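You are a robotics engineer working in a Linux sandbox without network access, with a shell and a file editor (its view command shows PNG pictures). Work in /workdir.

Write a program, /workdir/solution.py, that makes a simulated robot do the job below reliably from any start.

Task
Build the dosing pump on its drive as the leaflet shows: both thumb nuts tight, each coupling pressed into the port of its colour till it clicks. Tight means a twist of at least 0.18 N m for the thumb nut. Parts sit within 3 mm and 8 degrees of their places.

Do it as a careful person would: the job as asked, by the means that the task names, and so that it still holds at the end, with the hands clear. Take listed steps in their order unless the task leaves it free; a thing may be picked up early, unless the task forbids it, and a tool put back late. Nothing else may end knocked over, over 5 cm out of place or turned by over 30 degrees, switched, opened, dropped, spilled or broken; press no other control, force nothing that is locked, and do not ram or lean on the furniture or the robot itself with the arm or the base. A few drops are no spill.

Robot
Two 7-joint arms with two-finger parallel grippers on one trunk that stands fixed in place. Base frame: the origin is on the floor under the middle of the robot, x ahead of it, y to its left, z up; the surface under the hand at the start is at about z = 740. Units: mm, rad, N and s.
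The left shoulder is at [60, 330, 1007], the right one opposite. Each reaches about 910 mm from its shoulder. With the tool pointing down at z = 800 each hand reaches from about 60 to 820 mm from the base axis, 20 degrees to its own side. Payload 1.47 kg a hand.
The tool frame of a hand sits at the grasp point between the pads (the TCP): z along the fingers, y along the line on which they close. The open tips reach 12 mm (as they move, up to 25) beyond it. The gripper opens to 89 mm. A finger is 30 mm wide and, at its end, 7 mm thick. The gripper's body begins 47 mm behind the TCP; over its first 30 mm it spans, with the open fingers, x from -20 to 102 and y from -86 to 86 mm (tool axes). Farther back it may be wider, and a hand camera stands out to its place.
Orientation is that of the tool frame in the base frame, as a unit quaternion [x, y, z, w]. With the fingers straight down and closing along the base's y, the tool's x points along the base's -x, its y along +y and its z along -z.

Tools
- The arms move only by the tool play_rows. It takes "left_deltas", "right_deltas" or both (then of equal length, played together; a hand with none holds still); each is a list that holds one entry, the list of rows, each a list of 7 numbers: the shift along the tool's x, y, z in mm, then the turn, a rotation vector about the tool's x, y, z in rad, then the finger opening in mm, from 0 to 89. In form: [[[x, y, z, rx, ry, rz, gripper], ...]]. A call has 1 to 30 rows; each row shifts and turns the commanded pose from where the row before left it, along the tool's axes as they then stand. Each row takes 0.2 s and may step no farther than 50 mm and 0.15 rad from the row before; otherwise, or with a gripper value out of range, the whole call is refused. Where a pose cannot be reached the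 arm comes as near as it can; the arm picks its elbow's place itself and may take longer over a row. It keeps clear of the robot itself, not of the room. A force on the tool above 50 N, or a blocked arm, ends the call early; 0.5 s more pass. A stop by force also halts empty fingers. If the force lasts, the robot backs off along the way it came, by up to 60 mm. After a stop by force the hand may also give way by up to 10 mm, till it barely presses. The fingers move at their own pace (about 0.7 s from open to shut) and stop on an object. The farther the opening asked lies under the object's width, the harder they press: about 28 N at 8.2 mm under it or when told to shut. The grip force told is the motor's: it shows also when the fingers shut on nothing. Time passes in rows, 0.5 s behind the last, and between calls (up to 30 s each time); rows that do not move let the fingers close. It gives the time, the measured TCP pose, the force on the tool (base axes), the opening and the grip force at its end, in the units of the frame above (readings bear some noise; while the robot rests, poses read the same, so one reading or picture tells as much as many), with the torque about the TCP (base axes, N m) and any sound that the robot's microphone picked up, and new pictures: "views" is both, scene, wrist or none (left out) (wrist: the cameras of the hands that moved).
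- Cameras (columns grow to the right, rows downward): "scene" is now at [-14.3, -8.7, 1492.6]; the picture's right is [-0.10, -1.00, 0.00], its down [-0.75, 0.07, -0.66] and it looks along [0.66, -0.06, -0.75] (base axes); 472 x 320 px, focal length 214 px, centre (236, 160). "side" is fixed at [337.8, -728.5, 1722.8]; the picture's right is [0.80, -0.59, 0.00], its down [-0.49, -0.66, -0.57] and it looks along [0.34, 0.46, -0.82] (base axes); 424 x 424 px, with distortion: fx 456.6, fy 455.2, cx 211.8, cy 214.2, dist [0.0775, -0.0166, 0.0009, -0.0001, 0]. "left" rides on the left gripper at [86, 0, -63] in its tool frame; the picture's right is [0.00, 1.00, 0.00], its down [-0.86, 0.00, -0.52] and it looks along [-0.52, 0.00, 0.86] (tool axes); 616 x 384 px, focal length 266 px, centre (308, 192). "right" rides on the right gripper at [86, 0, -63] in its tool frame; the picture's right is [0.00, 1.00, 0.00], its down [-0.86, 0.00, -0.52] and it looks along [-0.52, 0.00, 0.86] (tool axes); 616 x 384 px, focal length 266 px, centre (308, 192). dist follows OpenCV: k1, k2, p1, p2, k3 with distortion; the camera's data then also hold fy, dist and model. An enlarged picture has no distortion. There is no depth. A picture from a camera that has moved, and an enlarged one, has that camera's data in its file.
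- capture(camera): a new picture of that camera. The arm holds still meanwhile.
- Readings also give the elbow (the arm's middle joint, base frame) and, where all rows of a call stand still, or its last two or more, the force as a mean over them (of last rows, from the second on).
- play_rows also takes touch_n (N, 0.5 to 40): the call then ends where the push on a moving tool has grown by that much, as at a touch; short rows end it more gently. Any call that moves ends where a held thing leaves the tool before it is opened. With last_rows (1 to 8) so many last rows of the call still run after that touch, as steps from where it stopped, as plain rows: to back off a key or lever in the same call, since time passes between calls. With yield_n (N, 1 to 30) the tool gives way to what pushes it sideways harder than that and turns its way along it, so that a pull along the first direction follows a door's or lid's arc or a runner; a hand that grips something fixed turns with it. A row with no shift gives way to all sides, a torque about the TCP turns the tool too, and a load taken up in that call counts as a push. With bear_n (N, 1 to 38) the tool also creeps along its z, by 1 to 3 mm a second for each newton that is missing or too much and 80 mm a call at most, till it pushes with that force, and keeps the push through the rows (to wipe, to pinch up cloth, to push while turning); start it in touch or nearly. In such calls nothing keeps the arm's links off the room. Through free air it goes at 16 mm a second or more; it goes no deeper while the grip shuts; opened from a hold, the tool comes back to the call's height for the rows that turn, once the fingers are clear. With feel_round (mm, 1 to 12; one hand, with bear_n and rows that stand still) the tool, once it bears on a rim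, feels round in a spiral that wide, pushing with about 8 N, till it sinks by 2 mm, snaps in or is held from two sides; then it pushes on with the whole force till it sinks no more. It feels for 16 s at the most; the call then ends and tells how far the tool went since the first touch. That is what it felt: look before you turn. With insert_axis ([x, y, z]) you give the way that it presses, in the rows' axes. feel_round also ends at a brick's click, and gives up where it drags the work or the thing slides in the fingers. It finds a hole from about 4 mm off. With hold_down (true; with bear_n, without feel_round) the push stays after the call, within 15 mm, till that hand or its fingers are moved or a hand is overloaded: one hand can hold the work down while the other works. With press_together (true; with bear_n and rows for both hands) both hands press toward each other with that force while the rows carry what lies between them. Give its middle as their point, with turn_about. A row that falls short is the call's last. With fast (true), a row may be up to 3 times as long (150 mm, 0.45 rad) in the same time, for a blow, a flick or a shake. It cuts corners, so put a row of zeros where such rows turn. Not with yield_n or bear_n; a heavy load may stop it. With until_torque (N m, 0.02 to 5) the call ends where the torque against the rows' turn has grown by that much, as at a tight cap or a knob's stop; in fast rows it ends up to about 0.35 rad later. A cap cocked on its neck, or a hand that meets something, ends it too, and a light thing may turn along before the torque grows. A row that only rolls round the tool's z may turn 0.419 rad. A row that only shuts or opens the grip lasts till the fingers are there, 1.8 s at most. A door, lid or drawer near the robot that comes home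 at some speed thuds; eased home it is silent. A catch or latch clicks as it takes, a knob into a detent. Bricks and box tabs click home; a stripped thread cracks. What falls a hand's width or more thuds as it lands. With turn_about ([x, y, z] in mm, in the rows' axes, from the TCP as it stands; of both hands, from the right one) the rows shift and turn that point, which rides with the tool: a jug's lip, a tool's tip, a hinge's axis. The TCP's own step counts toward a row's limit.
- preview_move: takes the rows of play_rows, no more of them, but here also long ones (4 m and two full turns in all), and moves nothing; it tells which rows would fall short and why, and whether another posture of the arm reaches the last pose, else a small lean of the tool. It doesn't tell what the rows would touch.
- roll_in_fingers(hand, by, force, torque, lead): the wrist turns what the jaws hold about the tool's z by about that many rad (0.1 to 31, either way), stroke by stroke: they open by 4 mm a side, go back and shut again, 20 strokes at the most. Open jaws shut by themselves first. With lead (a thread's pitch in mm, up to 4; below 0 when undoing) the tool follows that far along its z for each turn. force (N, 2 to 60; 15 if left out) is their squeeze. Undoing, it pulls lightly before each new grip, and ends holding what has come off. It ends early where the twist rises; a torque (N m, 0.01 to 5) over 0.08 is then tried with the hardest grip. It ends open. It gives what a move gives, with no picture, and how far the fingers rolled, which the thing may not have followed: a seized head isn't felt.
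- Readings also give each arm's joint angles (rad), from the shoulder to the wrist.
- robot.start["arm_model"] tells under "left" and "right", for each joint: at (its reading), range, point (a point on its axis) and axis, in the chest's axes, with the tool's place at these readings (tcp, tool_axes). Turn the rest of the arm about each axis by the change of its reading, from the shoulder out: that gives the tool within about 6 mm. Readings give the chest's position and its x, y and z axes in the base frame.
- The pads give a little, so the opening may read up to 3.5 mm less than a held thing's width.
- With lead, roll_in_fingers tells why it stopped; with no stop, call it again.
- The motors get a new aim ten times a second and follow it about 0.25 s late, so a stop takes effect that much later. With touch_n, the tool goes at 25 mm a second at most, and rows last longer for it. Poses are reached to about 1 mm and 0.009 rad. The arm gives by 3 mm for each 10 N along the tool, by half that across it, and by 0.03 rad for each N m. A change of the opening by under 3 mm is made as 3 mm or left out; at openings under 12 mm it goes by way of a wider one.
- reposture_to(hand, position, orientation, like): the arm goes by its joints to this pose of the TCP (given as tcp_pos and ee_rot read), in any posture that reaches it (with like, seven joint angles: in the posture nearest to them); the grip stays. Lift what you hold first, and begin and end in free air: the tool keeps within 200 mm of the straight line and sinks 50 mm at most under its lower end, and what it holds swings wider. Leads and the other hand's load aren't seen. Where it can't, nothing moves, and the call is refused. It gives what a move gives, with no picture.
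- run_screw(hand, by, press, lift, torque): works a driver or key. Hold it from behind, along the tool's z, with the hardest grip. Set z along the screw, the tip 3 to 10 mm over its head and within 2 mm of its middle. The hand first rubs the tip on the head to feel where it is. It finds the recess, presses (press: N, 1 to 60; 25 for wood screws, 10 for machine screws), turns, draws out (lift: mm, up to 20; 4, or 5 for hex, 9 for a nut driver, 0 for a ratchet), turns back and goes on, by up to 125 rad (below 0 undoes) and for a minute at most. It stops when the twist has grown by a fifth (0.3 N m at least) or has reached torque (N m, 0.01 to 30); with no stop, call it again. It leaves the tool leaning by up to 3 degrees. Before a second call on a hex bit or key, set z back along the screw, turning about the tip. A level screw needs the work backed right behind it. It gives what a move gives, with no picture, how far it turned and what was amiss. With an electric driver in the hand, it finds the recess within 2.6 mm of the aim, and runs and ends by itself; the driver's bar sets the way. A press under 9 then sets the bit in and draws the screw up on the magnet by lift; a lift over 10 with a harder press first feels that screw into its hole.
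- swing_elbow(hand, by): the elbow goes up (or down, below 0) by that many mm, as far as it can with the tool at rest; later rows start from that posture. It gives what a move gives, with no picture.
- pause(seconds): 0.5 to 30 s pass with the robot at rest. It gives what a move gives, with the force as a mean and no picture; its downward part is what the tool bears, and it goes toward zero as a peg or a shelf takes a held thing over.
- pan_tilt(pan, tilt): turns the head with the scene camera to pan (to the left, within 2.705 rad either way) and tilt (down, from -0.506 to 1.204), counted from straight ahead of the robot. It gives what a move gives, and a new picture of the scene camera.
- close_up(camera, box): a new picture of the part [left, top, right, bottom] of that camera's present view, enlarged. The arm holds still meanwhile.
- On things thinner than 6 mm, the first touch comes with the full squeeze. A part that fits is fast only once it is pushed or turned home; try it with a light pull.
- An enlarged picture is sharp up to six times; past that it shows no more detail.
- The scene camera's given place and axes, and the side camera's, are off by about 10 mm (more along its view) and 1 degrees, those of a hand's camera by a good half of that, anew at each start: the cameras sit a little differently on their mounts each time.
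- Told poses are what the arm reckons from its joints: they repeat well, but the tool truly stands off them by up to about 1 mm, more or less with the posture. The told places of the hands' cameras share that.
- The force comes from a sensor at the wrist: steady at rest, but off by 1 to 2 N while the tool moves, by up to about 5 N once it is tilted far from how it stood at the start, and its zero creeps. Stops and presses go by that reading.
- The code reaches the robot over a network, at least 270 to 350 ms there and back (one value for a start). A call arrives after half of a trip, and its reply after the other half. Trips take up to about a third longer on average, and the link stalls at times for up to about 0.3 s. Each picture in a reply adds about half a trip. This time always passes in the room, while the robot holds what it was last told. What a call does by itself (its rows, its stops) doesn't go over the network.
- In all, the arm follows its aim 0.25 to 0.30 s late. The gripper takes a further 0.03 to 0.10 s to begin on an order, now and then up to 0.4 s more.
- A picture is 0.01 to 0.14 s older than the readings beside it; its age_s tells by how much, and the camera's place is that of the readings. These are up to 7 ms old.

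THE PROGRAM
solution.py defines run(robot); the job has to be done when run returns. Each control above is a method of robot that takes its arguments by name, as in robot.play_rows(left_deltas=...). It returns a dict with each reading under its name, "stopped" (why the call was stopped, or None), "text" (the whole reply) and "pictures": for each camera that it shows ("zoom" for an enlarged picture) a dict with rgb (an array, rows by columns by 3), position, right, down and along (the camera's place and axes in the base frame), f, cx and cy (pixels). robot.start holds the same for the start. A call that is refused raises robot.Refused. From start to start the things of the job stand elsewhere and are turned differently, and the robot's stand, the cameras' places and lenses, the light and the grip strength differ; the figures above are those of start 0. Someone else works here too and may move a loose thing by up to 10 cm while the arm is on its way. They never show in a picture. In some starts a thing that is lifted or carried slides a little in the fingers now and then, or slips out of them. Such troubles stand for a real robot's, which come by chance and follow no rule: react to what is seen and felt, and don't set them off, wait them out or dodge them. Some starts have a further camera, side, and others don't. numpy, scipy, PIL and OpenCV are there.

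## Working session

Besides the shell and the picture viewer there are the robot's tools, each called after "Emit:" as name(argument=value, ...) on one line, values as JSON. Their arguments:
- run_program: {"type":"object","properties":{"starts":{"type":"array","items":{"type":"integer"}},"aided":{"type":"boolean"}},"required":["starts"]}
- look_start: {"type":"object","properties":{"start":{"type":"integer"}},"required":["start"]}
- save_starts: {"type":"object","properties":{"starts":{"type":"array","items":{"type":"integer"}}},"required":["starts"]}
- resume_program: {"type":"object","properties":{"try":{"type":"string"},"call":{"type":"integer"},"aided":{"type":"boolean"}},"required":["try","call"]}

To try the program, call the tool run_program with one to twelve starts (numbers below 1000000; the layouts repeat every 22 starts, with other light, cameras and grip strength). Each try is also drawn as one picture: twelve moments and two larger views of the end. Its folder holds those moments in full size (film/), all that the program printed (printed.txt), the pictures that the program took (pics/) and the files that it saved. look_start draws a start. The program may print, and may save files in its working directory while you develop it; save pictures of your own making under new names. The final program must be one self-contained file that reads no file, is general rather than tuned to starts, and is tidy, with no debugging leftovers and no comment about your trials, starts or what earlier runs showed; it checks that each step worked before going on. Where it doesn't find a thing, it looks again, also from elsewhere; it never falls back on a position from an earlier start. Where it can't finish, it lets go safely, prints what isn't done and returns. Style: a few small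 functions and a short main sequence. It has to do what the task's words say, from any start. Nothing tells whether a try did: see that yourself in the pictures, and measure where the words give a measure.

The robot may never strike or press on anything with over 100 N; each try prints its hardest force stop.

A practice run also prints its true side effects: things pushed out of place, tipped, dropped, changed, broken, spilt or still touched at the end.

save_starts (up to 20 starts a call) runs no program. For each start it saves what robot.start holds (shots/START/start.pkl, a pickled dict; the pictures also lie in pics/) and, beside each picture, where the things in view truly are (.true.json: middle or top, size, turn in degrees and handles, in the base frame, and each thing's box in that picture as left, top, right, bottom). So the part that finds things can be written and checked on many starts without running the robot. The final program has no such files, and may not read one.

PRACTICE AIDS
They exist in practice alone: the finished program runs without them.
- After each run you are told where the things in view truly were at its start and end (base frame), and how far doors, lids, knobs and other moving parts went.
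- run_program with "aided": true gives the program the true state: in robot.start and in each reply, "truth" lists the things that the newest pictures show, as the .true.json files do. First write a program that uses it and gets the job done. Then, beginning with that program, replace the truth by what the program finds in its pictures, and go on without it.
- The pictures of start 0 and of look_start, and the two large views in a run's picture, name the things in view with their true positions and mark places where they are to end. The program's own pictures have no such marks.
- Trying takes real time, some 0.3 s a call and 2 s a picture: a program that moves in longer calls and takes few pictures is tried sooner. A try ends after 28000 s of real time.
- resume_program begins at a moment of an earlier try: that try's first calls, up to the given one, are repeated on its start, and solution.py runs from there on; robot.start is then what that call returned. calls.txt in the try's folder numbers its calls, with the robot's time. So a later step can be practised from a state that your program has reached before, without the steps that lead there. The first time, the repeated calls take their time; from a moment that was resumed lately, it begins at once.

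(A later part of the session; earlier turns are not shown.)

```bash
cd /workdir; cat dev/src/5_plan.py dev/src/6_job.py; cat dev/tail.py dev/build.sh
```

```text
# ---------------------------------------------------------------- choosing a grip

# Where each kind is gripped: x, y, the way the jaws close (None for any), the width, from and to what height.
GRIPS = {"rotor": [(0, 0, a, 51, 7, 25) for a in (45, 135)],
         "roller": [(0, 0, None, 18, 3.5, 15.5)],
         "plate": [(0, 0, None, 16, 8, 18)],
         "housing": [(-20, y, 90, 27.5, 10, 27) for y in (-56.2, 56.2)]
         + [(46.7 * np.cos(a * DEG), 46.7 * np.sin(a * DEG), a, 13.6, 10, 27) for a in (-50, -25, 0, 25, 50)],
         "cassette": [(-59, 0, 0, 28, 8.5, 23.5)],
         "cover": [(0, 0, None, 30, 7.5, 19.5)],
         "nut": [(0, 0, None, 25.8, 5.5, 16)],
         **{kind: [(0, 0, None, 16.8, 3, 17.5)] for kind in PORTS}}
LEANS = (0, -10, 10, -15, 15, -25, 20, 25, 30, 40)
PICK_GAP, RELEASE_GAP = 9, 5
MARGINS, CRAMPED = (1, 3, 5, 10), (np.inf, 6, 1.5, 0.3)
GRID = np.array([(0, -1000), (1300, 800)])


def block(x0, x1, y, z0, z1, step):
    """Points on the faces of a box."""
    axes = [np.linspace(a, b, int((b - a) / step) + 2) for a, b in ((x0, x1), (-y, y), (z0, z1))]
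    points = np.array(list(product(*axes)))
    return points[((points == points.min(0)) | (points == points.max(0))).any(1)]


def hand_points(opening):
    """Points on the fingers, the gripper, its camera and the wrist, in the tool's frame."""
    pieces = [apply(f.pose, f.shape.points[::5] if f.kind == "finger" else f.shape.skin[::70])
              for f in fingers(np.eye(4), opening)]
    return np.vstack([*pieces, block(-20, 20, opening / 2 + 42, -80, -47, 10), block(60, 104, 18, -85, -47, 10),
                      block(-55, 55, 55, -290, -85, 30)])


def relief(things, level, margins):
    """For each margin, a map of the greatest height within that distance."""
    top = np.full(GRID[1] - GRID[0], level, np.float32)
    for thing in things:
        points = apply(thing.pose, thing.shape.skin)
        np.maximum.at(top, cells(points), points[:, 2])
    top = cv2.morphologyEx(top, cv2.MORPH_CLOSE, np.ones((5, 5)))
    discs = [cv2.getStructuringElement(cv2.MORPH_ELLIPSE, (2 * m + 1,) * 2) for m in margins]
    return [cv2.dilate(top, disc) for disc in discs]


def cells(points):
    index = np.clip(points[..., :2] - GRID[0] + 0.5, 0, GRID[1] - GRID[0] - 1).astype(int)
    return index[..., 0], index[..., 1]


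def overlaps(tools, points, maps):
    """For each map and tool pose, how far the points that ride with the tool dip under the map."""
    points = points @ tools[:, :3, :3].transpose(0, 2, 1) + tools[:, None, :3, 3]
    index = cells(points)
    return np.array([(top[index] - points[..., 2]).max(1) for top in maps])


def pose_costs(arm, tools, opening, maps, rise):
    """How awkward each tool pose is, for the arm and for the room round the hand."""
    shape, tools = tools.shape[:-2], tools.reshape(-1, 4, 4)
    cost, points = np.maximum(arm.strain(tools), arm.strain(raised(tools, rise))), hand_points(opening)
    for i in np.array_split(np.flatnonzero(np.isfinite(cost)), len(cost) // 1000 + 1):
        cost[i] += np.where(overlaps(tools[i], points, maps).T > -0.5, CRAMPED, 0).sum(1)
    return cost.reshape(shape)


def sites(thing):
    """Where a thing can be pinched as it lies: the line that the pads touch, ways to close, width, tip height."""
    bottom, axis = apply(thing.pose, thing.shape.skin)[:, 2].min(), thing.pose[:3, 2]
    both = np.array([0, np.pi])
    for x, y, way, width, low, high in GRIPS[thing.kind]:
        line = apply(thing.pose, [(x, y, z) for z in np.arange(low, high)])
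        if not thing.lying:
            ways = np.arange(0, 360, 15) * DEG if way is None else way * DEG + both
            yield line, np.arctan2(thing.pose[1, 0], thing.pose[0, 0]) + ways, width, bottom + low
        elif way is None:
            along = np.arctan2(axis[1], axis[0]) + both
            for tip_height in (bottom + 2, bottom + 5):
                yield line, along + np.pi / 2, width, tip_height
            yield thing.middle + np.outer(range(-3, 4), (0, 0, 1)), along, np.ptp(thing.shape.box[:, 2]), bottom + 2


def grips(thing, leans):
    """Ways to grip a thing as it lies: per width, the tool's poses in the thing's frame and how poorly each holds."""
    for line, ways, width, tip_height in sites(thing):
        tools, costs = [], []
        for way, lean, offset in product(ways, leans, (0, -4, 4, -8, 8, -11, 11) if any(leans) else (0,)):
            depth = (12.2 + offset * np.sign(lean)) * abs(np.sin(lean * DEG)) + 6.4 * np.cos(lean * DEG) + 3.6
            tips = yawed(way - np.pi / 2, (*line.mean(0)[:2], tip_height + depth))
            tips = tips @ pose(turn=(0, -lean * DEG, 0)) @ DOWN @ pose((-offset, 0, 10))
            x, _, z = apply(inv(tips), line).T
            touching = np.sum((abs(x) < 14) & (z < -2))
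            tools.append(tips @ pose((0, 0, -tip_depth(width))))
            costs.append((lean / 20) ** 2 + (offset / 7) ** 2 + 6 / touching if touching > 3 else np.inf)
        yield width, inv(thing.pose) @ np.array(tools), np.array(costs)


@dataclass
class Plan:
    """A carry from start to goal, both poses of the part. The grip is the tool's pose in the part's frame."""
    cost: float = np.inf
    arm: Arm = None
    width: float = 0
    opening: float = 0
    grip: np.ndarray = None
    start: np.ndarray = None
    goal: np.ndarray = None


def cheapest(plans):
    return min(plans, key=lambda plan: plan.cost)


def plans(arms, thing, starts, goals, goal_costs, maps, leans=LEANS, gap=PICK_GAP):
    """For each of the thing's start poses, the best plan to carry it to one of the goals."""
    starts, goals, found = np.array(starts), np.array(goals), [Plan()] * len(starts)
    for arm, (width, held, costs) in product(arms, grips(thing, leans)):
        picks = costs + pose_costs(arm, starts[:, None] @ held, width + gap, maps, 45)
        usable = np.isfinite(picks).any(0)
        if usable.any():
            picks, held = picks[:, usable], held[usable]
            places = pose_costs(arm, goals[:, None] @ held, width + RELEASE_GAP, maps, 20) + np.c_[goal_costs]
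            for n, total in enumerate(picks + places.min(0)):
                j = total.argmin()
                plan = Plan(total[j], arm, width, width + gap, held[j], starts[n], goals[places[:, j].argmin()])
                found[n] = cheapest([found[n], plan])
    return found


# ---------------------------------------------------------------- the bench

TABLE = 740
LOOKOUTS = {"left": [(560, 240), (790, 260), (770, 0), (540, 0)],
            "right": [(560, -470), (790, -490), (770, -240), (540, -240)]}


def levelled(motion, about):
    """A small motion without its tilt; the given point goes where it went."""
    return yawed(turn_of(motion)[2], apply(motion, about)) @ pose(-about)


class Bench:
    """The two arms and what is known of the things in front of them."""

    def __init__(self, robot):
        self.arms = [Arm(robot, name) for name in LOOKOUTS]
        self.things, self.busy = [], set(self.arms)

    def first(self, kind):
        return next(thing for thing in self.things if thing.kind == kind)

    def others(self, thing):
        return [other for other in self.things if other is not thing]

    def group(self, kind):
        """The thing of this kind and all that is built on it."""
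        return [self.first(kind)] + [part for thing in self.things if thing.on == kind
                                     for part in ([thing] if thing.round else self.group(thing.kind))]

    def route(self, arm, goal):
        """A low way to the goal that keeps the hand and its load over everything."""
        top = relief(self.others(arm.load), TABLE + 25, [12])
        points = hand_points(arm.opening)
        if arm.load:
            points = np.vstack([points, apply(inv(arm.at) @ arm.load.pose, arm.load.shape.points[::5])])
        routes = []
        for back, lean in product((0, 70, 140), (1, 0)):
            via = [tool_pose(T[:3, 3] - (back, 0, 0), lean * lean_of(T), sum(arm.twist(T))) for T in (arm.aim, goal)]
            stops = [arm.aim, *via, goal]
            path = np.array([T for a, b in zip(stops, stops[1:]) for T in arm.line(a, b, 20)])
            need = maximum_filter1d(np.maximum(overlaps(path, points, top)[0] + 10, 0), 3)
            path[:, 2, 3] += np.minimum(np.maximum.accumulate(need), np.maximum.accumulate(need[::-1])[::-1])
            strain = np.minimum(arm.strain(path), 30)
            routes.append((-need.max() / 20 - len(path) / 10 - strain.max() - (strain == 30).sum(), path))
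        stops = [arm.aim, *best(routes)[1], goal]
        return [T for a, b in zip(stops, stops[1:]) for T in arm.line(a, b, 45)]

    def go(self, arm, goal):
        if not arm.play(self.route(arm, goal)) or norm(arm.at[:3, 3] - goal[:3, 3]) > 5:
            raise Trouble(f"the {arm.name} arm did not arrive ({arm.stopped})")

    def park(self, arms):
        for arm in self.busy & set(arms):
            rest = tool_pose((540, 540 * arm.side, TABLE + 190), (0, 0, 0), 0)
            if arm.at[2, 3] < rest[2, 3]:
                self.go(arm, rest)
            arm.swing(rest)
            self.busy.remove(arm)

    def travel(self, arm, goal):
        self.park(set(self.arms) - {arm})
        self.busy.add(arm)
        self.go(arm, goal)

    def look_down(self, arm, x, y, z=TABLE + 380):
        self.park(set(self.arms) - {arm})
        self.busy.add(arm)
        arm.swing(pose((x, y, z)) @ yawed(-np.pi / 2) @ DOWN @ inv(arm.mount))

    def survey(self):
        views = []
        for arm in self.arms:
            for i, place in enumerate(LOOKOUTS[arm.name]):
                self.look_down(arm, *place)
                if i == 0 and not self.things:
                    arm.calibrate()
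                views.append(arm.look())
        self.park(self.arms)
        self.things = [thing for thing in self.things if thing.on]
        for kind, (count, _, _) in KINDS.items():
            missing = count - sum(thing.kind == kind for thing in self.things)
            if missing and kind == "leaflet":
                self.things.append(replace(find_leaflet(views, self.first("drive")), on="table"))
            elif missing:
                self.things += find(kind, views, self.things, TABLE)[:missing]
            if missing and kind == "drive":
                self.first("drive").on = "table"
                self.things.append(Thing("shaft", self.first("drive").pose @ pose((0, 0, DECK)), "drive"))
        for v in views: NOTE('survey', v, self.things)  #dev


# ---------------------------------------------------------------- handling a part

FINE = (1, 0.7, 0.5, 0.4, 0.3, 0.3)


@dataclass
class Seat:
    """Where a part goes on another thing, how far above that it begins to slide on, and where it is let go."""
    kind: str
    base: str
    at: tuple
    entry: float
    stop: float = 0

    def goals(self, bench, height=0):
        alike = KINDS[self.kind][2] if self.kind not in PORTS else 0
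        return [raised(bench.first(self.base).pose, height) @ yawed(a * DEG, self.at)
                for a in range(0, 360, alike or 15)]


def clearings(bench, thing):
    """Poses in which a thing can be laid on the bare table in front of the drive."""
    rest = resting(thing.kind)[0] @ pose(-thing.shape.middle * (1, 1, thing.kind in PORTS))
    top, = relief(bench.others(thing), TABLE, [int(norm(np.ptp(thing.shape.box, axis=0)) / 2) + 25])
    middle = bench.first("drive").pose[1, 3] / 2
    spots = [np.array([x, middle + y, TABLE]) for x in (480, 440, 400) for y in (0, -70, 70, -140, 140)]
    spots = [spot for spot in spots if top[cells(spot)] <= TABLE][:3]
    return [yawed(a * DEG, spot) @ rest for spot in spots for a in range(0, 360, 30)]


def plan_for(bench, thing, seat):
    """How to carry a thing to its seat, or else to a place from where that is easier; and whether it is direct."""
    arms, maps = bench.arms, relief(bench.others(thing), TABLE, MARGINS)
    goals, leans = seat.goals(bench, seat.stop), (0,) if seat.kind == "nut" else LEANS
    direct, = plans(arms, thing, [thing.pose], goals, 0, maps, leans)
    stops = clearings(bench, thing) if direct.cost > 8 else []
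    if not stops:
        return direct, True
    onward = [plan.cost + 3 for plan in plans(arms, Thing(thing.kind, stops[0]), stops, goals, 0, maps, leans)]
    relays = plans(arms, thing, [thing.pose], stops, onward, maps)
    for skew in (15, 30) if thing.lying else ():
        starts = [yawed(a * DEG, thing.middle) @ pose(-thing.middle) @ thing.pose for a in (-skew, skew)]
        relays += plans(arms, thing, starts, stops, np.add(onward, skew / 4), maps, gap=PICK_GAP + skew / 3)
    plan = cheapest([direct, *relays])
    return plan, plan is direct


def choose(bench, seat):
    options = [(thing, *plan_for(bench, thing, seat)) for thing in bench.things if thing.kind == seat.kind and not thing.on]
    options = [option for option in options if option[1].arm]
    if not options:
        raise Trouble(f"found no way to take the {seat.kind}")
    return min(options, key=lambda option: option[1].cost)


def measure_load(bench, arm, views):
    """Fit the held part between the pads, where it can shift along them and tilt about the line they close on."""
    load, others = arm.load, bench.others(arm.load)
    frame = arm.at @ pose((0, 0, 12), (0, np.arctan2(arm.held[0, 2], arm.held[2, 2]), 0))
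    spread = (2, 0.7, 2, 0.02, 0.06, 1e-3 if load.round else 0.06)

    def refit(start, reaches):
        motion, found = fit([(view, load.moved(start)) for view in views], frame, spread, reaches, others)
        return found, motion @ start

    rough = refit(np.eye(4), (3, 2, 1.5, 1))[1]
    sight = unit(apply(rough, load.middle) - views[0].eye)
    tries = [refit(start, FINE) for start in [np.eye(4), *(pose(sight * d) @ rough for d in (-4, 0, 4))]]
    found, motion = best((found - norm(apply(motion, load.middle) - load.middle) / 100, motion) for found, motion in tries)
    arm.hold(load, motion @ load.pose)
    LOG('  load', found, (inv(frame) @ motion @ frame)[:3, 3], turn_of(inv(frame) @ motion @ frame) / DEG, np.array([t[0] for t in tries]))  #dev
    return found


def approach(bench, thing, plan):
    """Look at a thing from just above; False where it has moved, so that the plan no longer fits."""
    arm = plan.arm
    arm.opening = plan.opening
    bench.travel(arm, raised(plan.start @ plan.grip, 45))
    view, others = arm.look(), bench.others(thing)
    score, seen = rate(thing, [view], [unexplained(view, others)], others)
    LOG('  seen', score, seen.middle, seen.middle - thing.middle)  #dev
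    NOTE('hover', view, [seen] + others)  #dev
    found = [seen] if score > SURE else find(thing.kind, [view], others, TABLE)
    if not found:
        raise Trouble(f"the {thing.kind} is not where it was")
    seen = min(found, key=lambda other: norm(other.middle - thing.middle))
    plan.start, thing.pose = seen.pose @ inv(thing.pose) @ plan.start, seen.pose
    return score > SURE


def take(bench, thing, plan):
    arm = plan.arm
    tool = plan.start @ plan.grip
    if not arm.move(tool, 4, touch_n=3):
        raise Trouble(f"the hand met something on its way down to the {thing.kind}")
    arm.grip(max(plan.width - 9, 0))
    LOG('  grip', arm.width, plan.width, arm.force)  #dev
    if not -4 < arm.width - plan.width < 2:
        raise Trouble(f"the {thing.kind} is not in the fingers")
    off_centre = (inv(arm.at) @ tool)[1, 3]
    arm.hold(thing, pose(-off_centre * arm.at[:3, 1]) @ plan.start)
    if not arm.move(raised(arm.aim, 35), 10):
        raise Trouble(f"lost the {thing.kind}")
    view = arm.look(apply(thing.pose, thing.shape.box), 25)
    measure_load(bench, arm, [view])
    NOTE('lifted', view, bench.things)  #dev


def lower(arm, depth, force):
    """Go down under guard; how much of the way is left."""
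    goal = raised(arm.aim, -depth)
    arm.move(goal, 1.5, touch_n=force)
    LOG('  lower', depth, 'left', arm.at[2, 3] - goal[2, 3], arm.force, bool(arm.stopped))  #dev
    return arm.at[2, 3] - goal[2, 3]


def let_go(arm):
    arm.load, arm.aim = None, arm.at
    arm.grip(arm.width + RELEASE_GAP + 1)
    arm.move(raised(arm.aim, 30), 4, touch_n=4)
    LOG('  away', arm.force, arm.stopped)  #dev


def lay_down(bench, arm, goal):
    bench.travel(arm, raised(goal, 12) @ inv(arm.held))
    lower(arm, 15, 2)
    arm.load.pose = goal
    let_go(arm)


def measure_seat(bench, seat, views):
    """Fit all that is built so far, then the part that carries the seat, which has some play."""
    place = seat.goals(bench)[0][:3, 3]
    stages = [("drive", place, (2, 2, 0.3, 0.01, 0.01, 0.02), (3, 2, 1.5, *FINE))]
    if seat.base != "drive":
        play = 1 if seat.base == "cassette" else 0.3
        stages += [(seat.base, bench.first(seat.base).middle, (play, play, 0.3, 1e-3, 1e-3, 0.1), (2, 1.5, *FINE))]
    camera = np.eye(4)
    for kind, about, spread, reaches in stages:
        group = bench.group(kind)
        for view in views:
            view.pose = inv(camera) @ view.pose
            view.eye = view.pose[:3, 3]
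        motion, found = fit([(view, thing) for view in views for thing in group], pose(about), spread, reaches, bench.things)
        LOG('  seat', kind, found, apply(motion, about) - about, turn_of(motion) / DEG)  #dev
        camera = motion @ inv(levelled(motion, about))
        for thing in group:
            thing.pose = levelled(motion, about) @ thing.pose
    for v in views: NOTE('seat', v, bench.things)  #dev


def align(bench, arm, seat, turn):
    """Bring the held part just over its seat."""
    load = arm.load

    def over(gap):
        return seat.goals(bench, seat.entry + gap)[turn] @ inv(arm.held)

    bench.travel(arm, over(8))
    for n in range(3):
        both = [apply(raised(load.pose, -h), load.shape.box) for h in (0, seat.entry + 8)]
        views = [arm.look(np.vstack(both), 30), arm.look()]
        measure_load(bench, arm, views)
        measure_seat(bench, seat, views)
        change = inv(arm.at) @ over(8)
        LOG('  change', change[:3, 3], turn_of(change) / DEG)  #dev
        if norm(change[:3, 3]) < 4 and norm(turn_of(change)) < 4 * DEG:
            break
        arm.move(over(8), 5, touch_n=3)
    for _ in range(3):
        arm.move(over(2.5), 3, touch_n=3)
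        miss = over(2.5)[:2, 3] - arm.at[:2, 3]
        LOG('  miss', miss, bool(arm.stopped))  #dev
        if norm(miss) < 0.6:
            break


def tighten(bench, arm, nut, goal):
    for _ in range(6):
        arm.load = None
        arm.note(arm.robot.roll_in_fingers(hand=arm.name, by=31, lead=1, torque=0.25))
        LOG('  roll', arm.at[:3, 3], arm.force, '\n', arm.text)  #dev
        arm.opening = arm.width
        if arm.stopped or 'twist' in arm.text:
            break
    arm.move(raised(arm.aim, 30), 4, touch_n=4)


def press(bench, arm, coupling, goal):
    top = apply(goal, (0, 0, 33 + tip_depth(0)))
    tools = np.array([tool_pose(top, (0, 0, 0), a * DEG) for a in range(0, 360, 15)])
    maps = relief(bench.others(coupling), TABLE, MARGINS)
    cost, arm, tool = best((-cost, arm, tool) for arm in bench.arms for cost, tool in zip(pose_costs(arm, tools, 0, maps, 30), tools))
    bench.travel(arm, raised(tool, 22))
    arm.grip(0)
    lower(arm, 25, 3)
    LOG('  top', arm.at[2, 3] - tool[2, 3])  #dev
    for _ in range(8):
        arm.move(raised(arm.aim, -2), 0.5)
        LOG('  press', arm.at[2, 3] - tool[2, 3], arm.force, [l for l in arm.text.split('\n') if 'click' in l or 'sound' in l])  #dev
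        if 'click' in arm.text or arm.force[2] > 36:
            break
    arm.move(raised(arm.aim, 30), 5)


def install(bench, seat):
    while True:
        thing, plan, direct = choose(bench, seat)
        LOG(seat.kind, thing.middle, plan.arm.name, 'cost', plan.cost, 'lean', norm(lean_of(thing.pose @ plan.grip)) / DEG, 'direct' if direct else 'relay')  #dev
        if approach(bench, thing, plan):
            take(bench, thing, plan)
            if direct:
                break
            lay_down(bench, plan.arm, plan.goal)
    arm = plan.arm
    turn = np.argmin([norm(turn_of(inv(g) @ plan.goal)) for g in seat.goals(bench)])
    align(bench, arm, seat, turn)
    goal = seat.goals(bench)[turn]
    lower(arm, thing.pose[2, 3] - goal[2, 3] - seat.stop + 3, 4)
    LOG('  seated', thing.pose[:3, 3] - goal[:3, 3], np.array(arm.joints))  #dev
    if seat.kind in PORTS: seat.stop = thing.pose[2, 3] - goal[2, 3]
    if thing.pose[2, 3] - goal[2, 3] - seat.stop > 3:
        arm.play([arm.aim] * 3, bear_n=10, feel_round=4, insert_axis=(-arm.at[2, :3]).tolist())
        LOG('  feel', arm.text, thing.pose[:3, 3] - goal[:3, 3], arm.force)  #dev
        if thing.pose[2, 3] - goal[2, 3] - seat.stop > 3:
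            lower(arm, thing.pose[2, 3] - goal[2, 3] - seat.stop + 3, 4)
    if thing.pose[2, 3] - goal[2, 3] - seat.stop > 3:
        raise Trouble(f"the {seat.kind} does not go on")
    if seat.kind == "nut":
        tighten(bench, arm, thing, goal)
    else:
        let_go(arm)
    thing.pose, thing.on = goal, seat.base
    if seat.kind in PORTS:
        thing.pose = raised(goal, seat.stop)
        press(bench, arm, thing, goal)
        thing.pose = goal
        arm = next(iter(bench.busy))
    view = arm.look(apply(thing.pose, thing.shape.box), 60)
    NOTE('after', view, bench.things)  #dev


STEPS = [Seat("rotor", "shaft", (0, 0, 1), 17.3),
         *(Seat("roller", "rotor", (*pin, 4), 22) for pin in PINS),
         Seat("plate", "rotor", (0, 0, 21), 5),
         Seat("housing", "drive", (0, 0, DECK), 47.5),
         Seat("cassette", "drive", (0, 0, DECK), 27),
         Seat("cover", "drive", (0, 0, DECK + 26.8), 20.7),
         *(Seat("nut", "drive", (*stud, DECK + 31.2), 16.3, 14.5) for stud in STUDS),
         *(Seat(kind, "cassette", (*port, 24), 14, 4) for kind, port in PORTS.items())]


def run(robot):
    bench = Bench(robot)
    bench.survey()
    for seat in STEPS:
        if STEPS.index(seat) < SKIP: continue  #dev
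        for attempt in range(3):
            try:
                install(bench, seat)
                break
            except Trouble as trouble:
                LOG('TROUBLE', trouble)
                print(seat.kind, trouble)
                for arm in bench.busy:
                    NOTE('trouble', arm.look(), bench.things)
                    if arm.load and arm.width > arm.opening + 3:
                        lay_down(bench, arm, clearings(bench, arm.load)[0])
                    else:
                        let_go(arm)
                bench.park(bench.arms)
                bench.survey()
        else:
            break
        MARK(bench, STEPS.index(seat))  #dev
    bench.park(bench.arms)


# ---------------------------------------------------------------- dev recorder
import pickle as _pickle, time as _time, traceback as _tb
np.set_printoptions(precision=2, suppress=True, linewidth=170)
class _Rec:
    def __init__(s, robot):
        s._r, s.Refused, s.start, s.log, s.notes, s.marks = robot, robot.Refused, robot.start, [], [], []
        s.log.append(('start', {}, s.pack(robot.start)))
    @staticmethod
    def pack(r):
        r = dict(r)
        if 'pictures' in r:
            r['pictures'] = {k: {**p, 'rgb': cv2.imencode('.png', p['rgb'])[1]} for k, p in r['pictures'].items()}
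        return r
    def __getattr__(s, name):
        def call(**kw):
            try:
                r = getattr(s._r, name)(**kw)
            except s.Refused as e:
                s.log.append((name, kw, str(e))); raise
            s.log.append((name, kw, s.pack(r)))
            for p in r.get('pictures', {}).values(): _IDS[id(p['rgb'])] = len(s.log) - 1
            s.last = r
            return r
        return call
_run, _IDS, _LINES = run, {}, []
REC = None
def LOG(*a):
    _LINES.append(' '.join(['[%d]' % (len(REC.log) - 1)] + ['%.2f' % x if isinstance(x, (float, np.floating)) else str(x) for x in a]))
def NOTE(tag, view, things):
    REC.notes.append(dict(tag=tag, call=_IDS.get(id(view.rgb)), pose=view.pose, tool=view.tool, fingers=[(f.kind, f.pose) for f in view.fingers], things=[(t.kind, t.pose.copy(), t.on) for t in things]))
def MARK(bench, step):
    REC.marks.append(dict(call=len(REC.log) - 1, step=step, things=[(t.kind, t.pose.copy(), t.on) for t in bench.things], arms=[{k: v for k, v in vars(a).items() if k not in ('robot', 'load', 'lens')} | {'lens': {k: v for k, v in a.lens.items() if k != 'rgb'}} for a in bench.arms], busy=[a.name for a in bench.busy]))
def run(robot):
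    global REC
    REC = _Rec(robot); t = _time.process_time()
    try:
        _run(REC)
    except Exception:
        LOG(_tb.format_exc()); print(_tb.format_exc()[-300:])
    finally:
        _pickle.dump(REC.log, open('log.pkl', 'wb'))
        _pickle.dump((REC.notes, REC.marks), open('notes.pkl', 'wb'))
        open('dev.txt', 'w').write('\n'.join(_LINES) + '\n')
        print('calls', len(REC.log), 'cpu %.0f' % (_time.process_time() - t))
SKIP = 0
if 'RESUME' in globals():
    import base64 as _b
    _M = _pickle.loads(_b.b64decode(RESUME)); SKIP = _M['step'] + 1
    def _init(s, robot):
        s.arms = []
        for d in _M['arms']:
            a = Arm.__new__(Arm); vars(a).update(d); a.robot = robot; a.load = None
            a.lens = {**d['lens'], 'rgb': np.zeros((384, 616, 3), np.uint8)}; s.arms.append(a)
        s.things = [Thing(*t) for t in _M['things']]; s.busy = {a for a in s.arms if a.name in _M['busy']}
    Bench.__init__ = _init
    _survey = Bench.survey
    def _first(s): Bench.survey = _survey
    Bench.survey = _first
#!/bin/bash
# build.sh [extra files...] : dev build;  build.sh final : tidy build
cd /workdir/dev
if [ "$1" = final ]; then cat src/[0-9]*.py | grep -v '#dev$' > ../solution.py
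else cat src/[0-9]*.py "$@" tail.py > ../solution.py; fi
(cat src/[0-9]*.py; printf '\ndef LOG(*a): print(*["%%.2f" %% x if isinstance(x, (float, np.floating)) else x for x in a])\ndef NOTE(*a): pass\ndef MARK(*a): pass\n') > sol.py
python3 -m py_compile ../solution.py && wc -l ../solution.py
```

```bash
cd /workdir; ls runs | tail -20; cat dev/show.py dev/calls.py; sed -n '/^\[[0-9]*\] nut/,$p' runs/018_start21/dev.txt | cut -c1-260 | grep -v '^\(t:\|left_\|right_\|chest\|head\)' | head -150
```

```text
012_start15
012_start21
012_start3
012_start4
012_start5
012_start6
012_start7
012_start8
012_start9
013_start0
014_start0
015_start0
016_start0
017_start0
018_start0
018_start1
018_start11
018_start2
018_start21
018_start3
"""show.py run sel [cols] [scale]: overlays of noted views; sel = call numbers / tags, comma separated, or a-b"""
import sys; sys.path.insert(0,'/workdir/dev')
from off import *
from sol import *
def rundir(r):
    r=str(r)
    if '_' not in r: r=f'{int(r):03d}_*'
    else: a,b=r.split('_'); r=f'{int(a):03d}_start{b.replace("start","")}'
    return sorted(glob.glob(f'/workdir/runs/{r}'))[0].split('/')[-1]
def notes(run):
    run=rundir(run); L=load(run); N,M=pickle.load(open(f'/workdir/runs/{run}/notes.pkl','rb'))
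    return L,N,M
def view_of(L,n):
    p=next(iter(unpack(L[n['call']][2])['pictures'].values()))
    v=View(p,n['pose'],n['tool'],50); v.fingers=[Thing(*f) for f in n['fingers']]
    return v,[Thing(*t) for t in n['things']]
def chosen(sel,n):
    for s in sel.split(','):
        if s==n['tag'] or s==str(n['call']): return True
        if '-' in s and int(s.split('-')[0])<=n['call']<=int(s.split('-')[1]): return True
if __name__=='__main__':
    L,N,M=notes(sys.argv[1]); ims=[]
    s=float(sys.argv[4]) if len(sys.argv)>4 else 1
    for n in N:
        if chosen(sys.argv[2],n):
            v,things=view_of(L,n)
            im=overlay(v,[t for t in things if norm(t.middle-v.eye)<450 or n['tag']=='survey'],max(1,int(s)),gamma=0.75)
            cv2.putText(im,f"{n['call']} {n['tag']}",(5,20),0,.7,(255,0,255),2); ims.append(im)
    sheet(ims,'/tmp/s.png',int(sys.argv[3]) if len(sys.argv)>3 else 3,min(s,1)); print(len(ims))
import sys; sys.path.insert(0,'/workdir/dev')
from show import *
L=load(rundir(sys.argv[1])); a,b=int(sys.argv[2]),int(sys.argv[3])
for i,(n,k,r) in list(enumerate(L))[a:b+1]:
    if isinstance(r,str): print(i,n,'REFUSED',r); continue
    if n in('capture','close_up'): print(i,n,k['camera']); continue
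    s=k.get('hand') or list(k)[0].split('_')[0]
    rows=k.get(s+'_deltas',[[]])[0]
    extra=[l for l in r['text'].split('\n') if not l.startswith(('left_','right_','chest','head','t:')) and 'allow a turn' not in l]
    print(i,n,s,len(rows),'open',round(rows[-1][6],1) if rows else '',{x:y for x,y in k.items() if 'deltas' not in x and x not in('hand','like','position','orientation')},r.get('t'),r.get(s+'_tcp_pos'),'w',r.get(s+'_width'),'g',r.get(s+'_grip_force'),'F',r.get(s+'_contact_force'),np.array(r.get(s+'_joint angles',0)) if len(sys.argv)>4 else '',[e[:150] for e in extra])
[188] nut [552.59  39.32 747.88] right cost 0.67 lean 0.00 direct
[190]   seen 1.59 [552.39  39.44 747.63] [-0.2   0.12 -0.25]
[192]   grip 25.70 25.80 [ 0.2 -0.4  1.1]
[194]   load 0.49 [ 0.29  0.08 -0.43] [ 0.04 -0.78  0.  ] [0.5  0.41 0.43 0.43]
[197]   load 0.49 [ 1.45 -0.08  0.6 ] [-0.19 -0.91 -0.  ] [0.29 0.49 0.51 0.46]
[197]   seat drive 0.37 [ 1.15 -0.22  1.82] [ 0.36  0.59 -0.4 ]
[197]   change [ 2.18  0.96 -2.11] [0.   1.13 0.72]
[198]   miss [-0.76 -0.53] False
[199]   miss [-0.46 -0.73] False
[200]   miss [0.04 0.37] False
[201]   lower 6.47 left 1.11 [ 0.  -0.9  3.1] False
[201]   seated [ 0.3   0.27 13.27] [ 0.23  0.44  0.1   1.75 -0.06  0.92  0.09]
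[202]   roll [ 608.5 -151.6  862.9] [ 0.  -0.3  0.6] 
 t: 545.3
fingers rolled: 18.85
strokes: 7
[203]   roll [ 609.  -151.4  859.8] [-0.3 -0.7  0.7] 
 t: 604.9
fingers rolled: 15.359
strokes: 6
[204]   roll [ 609.5 -151.8  858.2] [ 0.  -0.3  1.2] 
 t: 640.5
fingers rolled: 5.742
strokes: 4
stopped: the twist at the wrist rose to the torque asked for
[206] nut [788.24 132.93 747.82] left cost 5.79 lean 15.00 relay
[208] swing right [-0.41  0.21 -0.    1.89  0.    1.04 -0.41] [-0.41  0.21 -0.01  1.89  0.    1.04 -0.41]
[210]   seen 1.51 [788.24 132.97 747.6 ] [-0.    0.04 -0.23]
[212]   grip 26.10 25.80 [-1.  -0.8 -0.5]
[214]   load 0.48 [ 0.21 -0.14 -0.08] [0.07 0.11 0.  ] [0.48 0.48 0.48 0.43]
[216]   lower 15 left 2.11 [-1.  -1.   0.2] True
[218]   away [-0.7 -0.6 -0.7] None
[218] nut [ 480.   -104.55  748.5 ] right cost 0.75 lean 0.00 direct
[221] swing left [-0.41  0.21 -0.    1.89  0.    1.04 -0.41] [-0.41  0.21 -0.01  1.89  0.01  1.04 -0.42]
[223]   seen 1.52 [ 480.13 -105.54  748.17] [ 0.13 -1.   -0.33]
[225]   grip 25.70 25.80 [-0.1 -0.4  1. ]
[227]   load 0.54 [ 0.43  0.03 -0.33] [-0.04 -0.59  0.  ] [0.55 0.37 0.39 0.41]
[230]   load 0.47 [ 1.16  0.42 -1.48] [ 0.08 -0.95  0.  ] [0.49 0.44 0.44 0.43]
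[230]   seat drive 0.37 [ 0.59 -0.35  0.45] [-0.12 -0.26  0.48]
[230]   change [ 0.81 -0.1  -2.41] [-0.02  1.   -0.48]
[231]   miss [-0.61  0.4 ] False
[232]   miss [-0.61  0.4 ] False
[233]   miss [-0.61  0.4 ] False
[234]   lower 6.49 left 0.54 [-0.1 -0.7  2. ] False
[234]   seated [ 0.76 -0.07 12.69] [-0.04  0.37  0.17  1.85 -0.08  0.9   0.16]
[235]   roll [ 612.9 -266.4  869.4] [-0.4 -0.6  1. ] 
 t: 736.3
heard: thud
fingers rolled: 3.142
strokes: 2
stopped: the grip shut on nothing
[237] inlet coupling [831.27  69.66 748.17] left cost 23.21 lean 30.00 relay
[239] swing right [-0.41  0.21 -0.    1.89  0.    1.04 -0.41] [-0.39  0.21 -0.03  1.89  0.01  1.04 -0.42]
[242]   seen 1.06 [832.3   69.58 748.3 ] [ 1.03 -0.09  0.13]
[244]   grip 37.40 47.00 [-0.4 -0.1 -0.4]
[244] TROUBLE the inlet coupling is not in the fingers
[247]   away [-0.8 -0.2 -0.6] None
[250] swing left [-0.41  0.21 -0.    1.89  0.    1.04 -0.41] [-0.38  0.21 -0.04  1.88  0.01  1.05 -0.42]
[251] swing left [ 0.23 -0.38  0.    2.48 -0.23  0.52  0.4 ] [ 0.21 -0.38  0.02  2.48 -0.23  0.52  0.4 ]
[253] swing left [ 0.11  0.36  0.    1.64 -0.1   0.6   0.19] [ 0.14  0.36 -0.03  1.63 -0.09  0.6   0.18]
[255] swing left [ 0.52  0.62  0.    1.22 -0.35  0.85  0.7 ] [ 0.54  0.62 -0.02  1.22 -0.35  0.84  0.71]
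[257] swing left [ 0.76 -0.03  0.    2.09 -0.55  0.75  1.11] [ 0.73 -0.04  0.02  2.09 -0.55  0.74  1.11]
[259] swing left [-0.41  0.21 -0.    1.89  0.    1.04 -0.41] [-0.38  0.21 -0.03  1.89  0.01  1.04 -0.42]
[260] swing right [-0.34 -0.34 -0.    2.41  0.32  0.57 -0.55] [-0.33 -0.34 -0.01  2.41  0.33  0.56 -0.56]
[262] swing right [-0.25  0.42 -0.    1.52  0.21  0.68 -0.37] [-0.27  0.42  0.02  1.52  0.2   0.68 -0.37]
[264] swing right [ 0.15  0.3   0.    1.69 -0.14  0.61  0.25] [ 0.17  0.3  -0.02  1.69 -0.13  0.61  0.25]
[266] swing right [ 0.25 -0.46  0.    2.51 -0.23  0.56  0.41] [ 0.21 -0.46  0.03  2.51 -0.22  0.56  0.4 ]
[268] swing right [-0.41  0.21 -0.    1.89  0.    1.04 -0.41] [-0.39  0.21 -0.02  1.89  0.01  1.04 -0.41]
[268]   find holder [(1.5, [791.0, 31.0, 750.0]), (0.8, [822.0, -471.0, 753.0]), (0.52, [884.0, -559.0, 751.0]), (0.38, [972.0, -109.0, 751.0])]
[268]   find inlet coupling [(1.24, [832.0, 67.0, 748.0])]
[268]   find outlet coupling [(1.4, [684.0, 220.0, 748.0])]
[268] inlet coupling [831.58  66.85 748.39] left cost 23.25 lean 30.00 relay
[271]   seen 1.12 [832.61  66.36 748.47] [ 1.03 -0.49  0.08]
[273]   grip 37.40 47.00 [-0.6 -0.1 -0.9]
[273] TROUBLE the inlet coupling is not in the fingers
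[276]   away [-0.6  0.  -1.3] None
[279] swing left [-0.41  0.21 -0.    1.89  0.    1.04 -0.41] [-0.36  0.21 -0.05  1.89  0.01  1.04 -0.42]
[280] swing left [ 0.23 -0.38  0.    2.48 -0.23  0.52  0.4 ] [ 0.2  -0.38  0.02  2.48 -0.22  0.52  0.4 ]
[282] swing left [ 0.11  0.36  0.    1.64 -0.1   0.6   0.19] [ 0.14  0.36 -0.03  1.63 -0.09  0.6   0.18]
[284] swing left [ 0.52  0.62  0.    1.22 -0.35  0.85  0.7 ] [ 0.53  0.62 -0.01  1.22 -0.35  0.85  0.7 ]
[286] swing left [ 0.76 -0.03  0.    2.09 -0.55  0.75  1.11] [ 0.73 -0.03  0.03  2.08 -0.55  0.75  1.11]
[288] swing left [-0.41  0.21 -0.    1.89  0.    1.04 -0.41] [-0.39  0.21 -0.02  1.89  0.    1.04 -0.41]
[289] swing right [-0.34 -0.34 -0.    2.41  0.32  0.57 -0.55] [-0.34 -0.33 -0.    2.4   0.33  0.57 -0.56]
[291] swing right [-0.25  0.42 -0.    1.52  0.21  0.68 -0.37] [-0.28  0.42  0.03  1.52  0.2   0.68 -0.37]
[293] swing right [ 0.15  0.3   0.    1.69 -0.14  0.61  0.25] [ 0.16  0.3  -0.01  1.69 -0.13  0.6   0.24]
[295] swing right [ 0.25 -0.46  0.    2.51 -0.23  0.56  0.41] [ 0.2  -0.45  0.04  2.51 -0.21  0.56  0.39]
[297] swing right [-0.41  0.21 -0.    1.89  0.    1.04 -0.41] [-0.39  0.21 -0.02  1.89  0.01  1.04 -0.42]
[297]   find holder [(1.51, [791.0, 31.0, 750.0]), (0.54, [947.0, -113.0, 753.0]), (0.51, [818.0, -471.0, 751.0]), (0.48, [880.0, -555.0, 751.0])]
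[297]   find inlet coupling [(1.21, [831.0, 65.0, 748.0])]
[297]   find outlet coupling [(1.36, [684.0, 220.0, 748.0])]
[297] inlet coupling [830.85  64.53 748.44] left cost 26.20 lean 40.00 relay
[300]   seen 1.11 [831.15  64.55 748.48] [0.3  0.02 0.04]
[302]   grip 17.60 16.80 [0.2 0.4 1.3]
[304]   load 0.09 [ 0.91 -0.4  -0.94] [ 0.91 -0.45  0.  ] [0.06 0.12 0.1  0.07]
[306]   lower 15 left 4.42 [-1.4 -0.2  0. ] True
[308]   away [-0.9 -0.3 -0.7] None
[308] inlet coupling [ 480.   -104.72  748.4 ] right cost 3.69 lean 0.00 direct
[311] swing left [-0.41  0.21 -0.    1.89  0.    1.04 -0.41] [-0.41  0.21 -0.01  1.89  0.    1.04 -0.42]
[313]   seen 1.34 [ 480.9  -101.59  748.36] [ 0.9   3.14 -0.04]
[315]   grip 16.80 16.80 [-0.5 -0.6  1.1]
[317]   load 0.62 [ 0.43  0.26 -0.64] [-0.3  -0.06  0.  ] [0.35 0.62 0.63 0.6 ]
[320]   load 0.63 [-0.04 -0.3  -0.21] [ 0.12 -0.15 -0.  ] [0.63 0.63 0.63 0.63]
[320]   seat drive 0.48 [ 1.12 -1.71 -0.02] [ 0.16 -0.46  0.59]
[320]   seat cassette 0.55 [-0.94 -0.61  0.04] [ 0.    0.01 -1.18]
[320]   change [-0.16  0.73  2.23] [ 0.47  0.19 -0.26]
[321]   miss [ 0.59 -0.36] False
[322]   miss [ 0.59 -0.36] False
[323]   miss [ 0.59 -0.36] False
[324]   lower 15.67 left 11.47 [-0.4 -0.6  0.6] True
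[324]   seated [ 0.32  0.28 12.39] [ 0.73  0.98  0.11  1.46 -1.19  1.97 -0.6 ]
[326]   away [-0.3 -0.5 -0.1] None
[329]   lower 25 left -0.19 [ 0.  -0.6  0.8] False
[329]   top -3.07
[330]   press -5.17 [-0.1 -0.5  0.9] []
[331]   press -7.17 [ 0.  -0.6  0.9] []
[332]   press -9.17 [ 0.1 -0.5  1.1] []
[333]   press -11.37 [ 0.  -0.5  1. ] []
[334]   press -13.27 [ 0.2 -0.3  1.3] []
[335]   press -15.37 [ 0.1 -0.4  0.8] []
[336]   press -17.47 [ 0.2 -0.4  0.7] []
[337]   press -19.27 [-0.3 -0.3  0.9] []
[339] outlet coupling [683.9  220.09 747.6 ] left cost 3.05 lean 10.00 direct
[341] swing right [-0.41  0.21 -0.    1.89  0.    1.04 -0.41] [-0.4   0.21 -0.01  1.88  0.01  1.04 -0.42]
[343]   seen 1.39 [683.49 219.55 747.55] [-0.41 -0.54 -0.05]
[345]   grip 16.80 16.80 [-0.2  0.1 -0.8]
[347]   load 0.52 [0.03 0.   0.02] [-0.02  0.3  -0.  ] [0.52 0.51 0.52 0.5 ]
[351]   load 0.58 [0.14 0.4  0.07] [ 0.27 -0.57  0.  ] [0.58 0.58 0.58 0.55]
[351]   seat drive 0.49 [-0.35  1.27 -0.54] [-0.13 -0.63  0.27]
[351]   seat cassette 0.39 [0.03 0.11 0.01] [ 0.03  0.   -0.18]
[351]   change [0.86 0.63 0.64] [-0.05  0.75 -0.09]
[352]   miss [ 0.   -0.37] False
[353]   lower 15.69 left 9.60 [ 0.3  0.2 -0.2] True
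[353]   seated [-0.05  0.15 10.39] [ 1.2   1.2  -0.01  0.98 -1.47  1.37 -0.98]
[355]   away [ 0.5  0.2 -0.3] None
[358] swing left [-0.41  0.21 -0.    1.89  0.    1.04 -0.41] [-0.41  0.21 -0.01  1.89 -0.    1.04 -0.41]
[361]   lower 25 left 12.58 [ 0.1 -0.9  1.3] True
[361]   top 9.90
[362]   press 9.90 [ 0.2 -0.5  4.6] []
[363]   press 9.50 [ 0.  -0.5  6.6] []
[364]   press 9.10 [-0.1 -0.4  8.5] []
[365]   press 8.60 [ 0.  -0.3 11.2] []
[366]   press 5.20 [-0.3 -0.3  8.3] []
[367]   press 5.10 [-0.4 -0.4 11.5] []
[368]   press 5.00 [-1.9 -0.7 14.9] []
[369]   press 4.80 [-3.1 -0.1 17.9] []
[373] swing right [-0.41  0.21 -0.    1.89  0.    1.04 -0.41] [-0.38  0.21 -0.04  1.89  0.01  1.04 -0.42]
```

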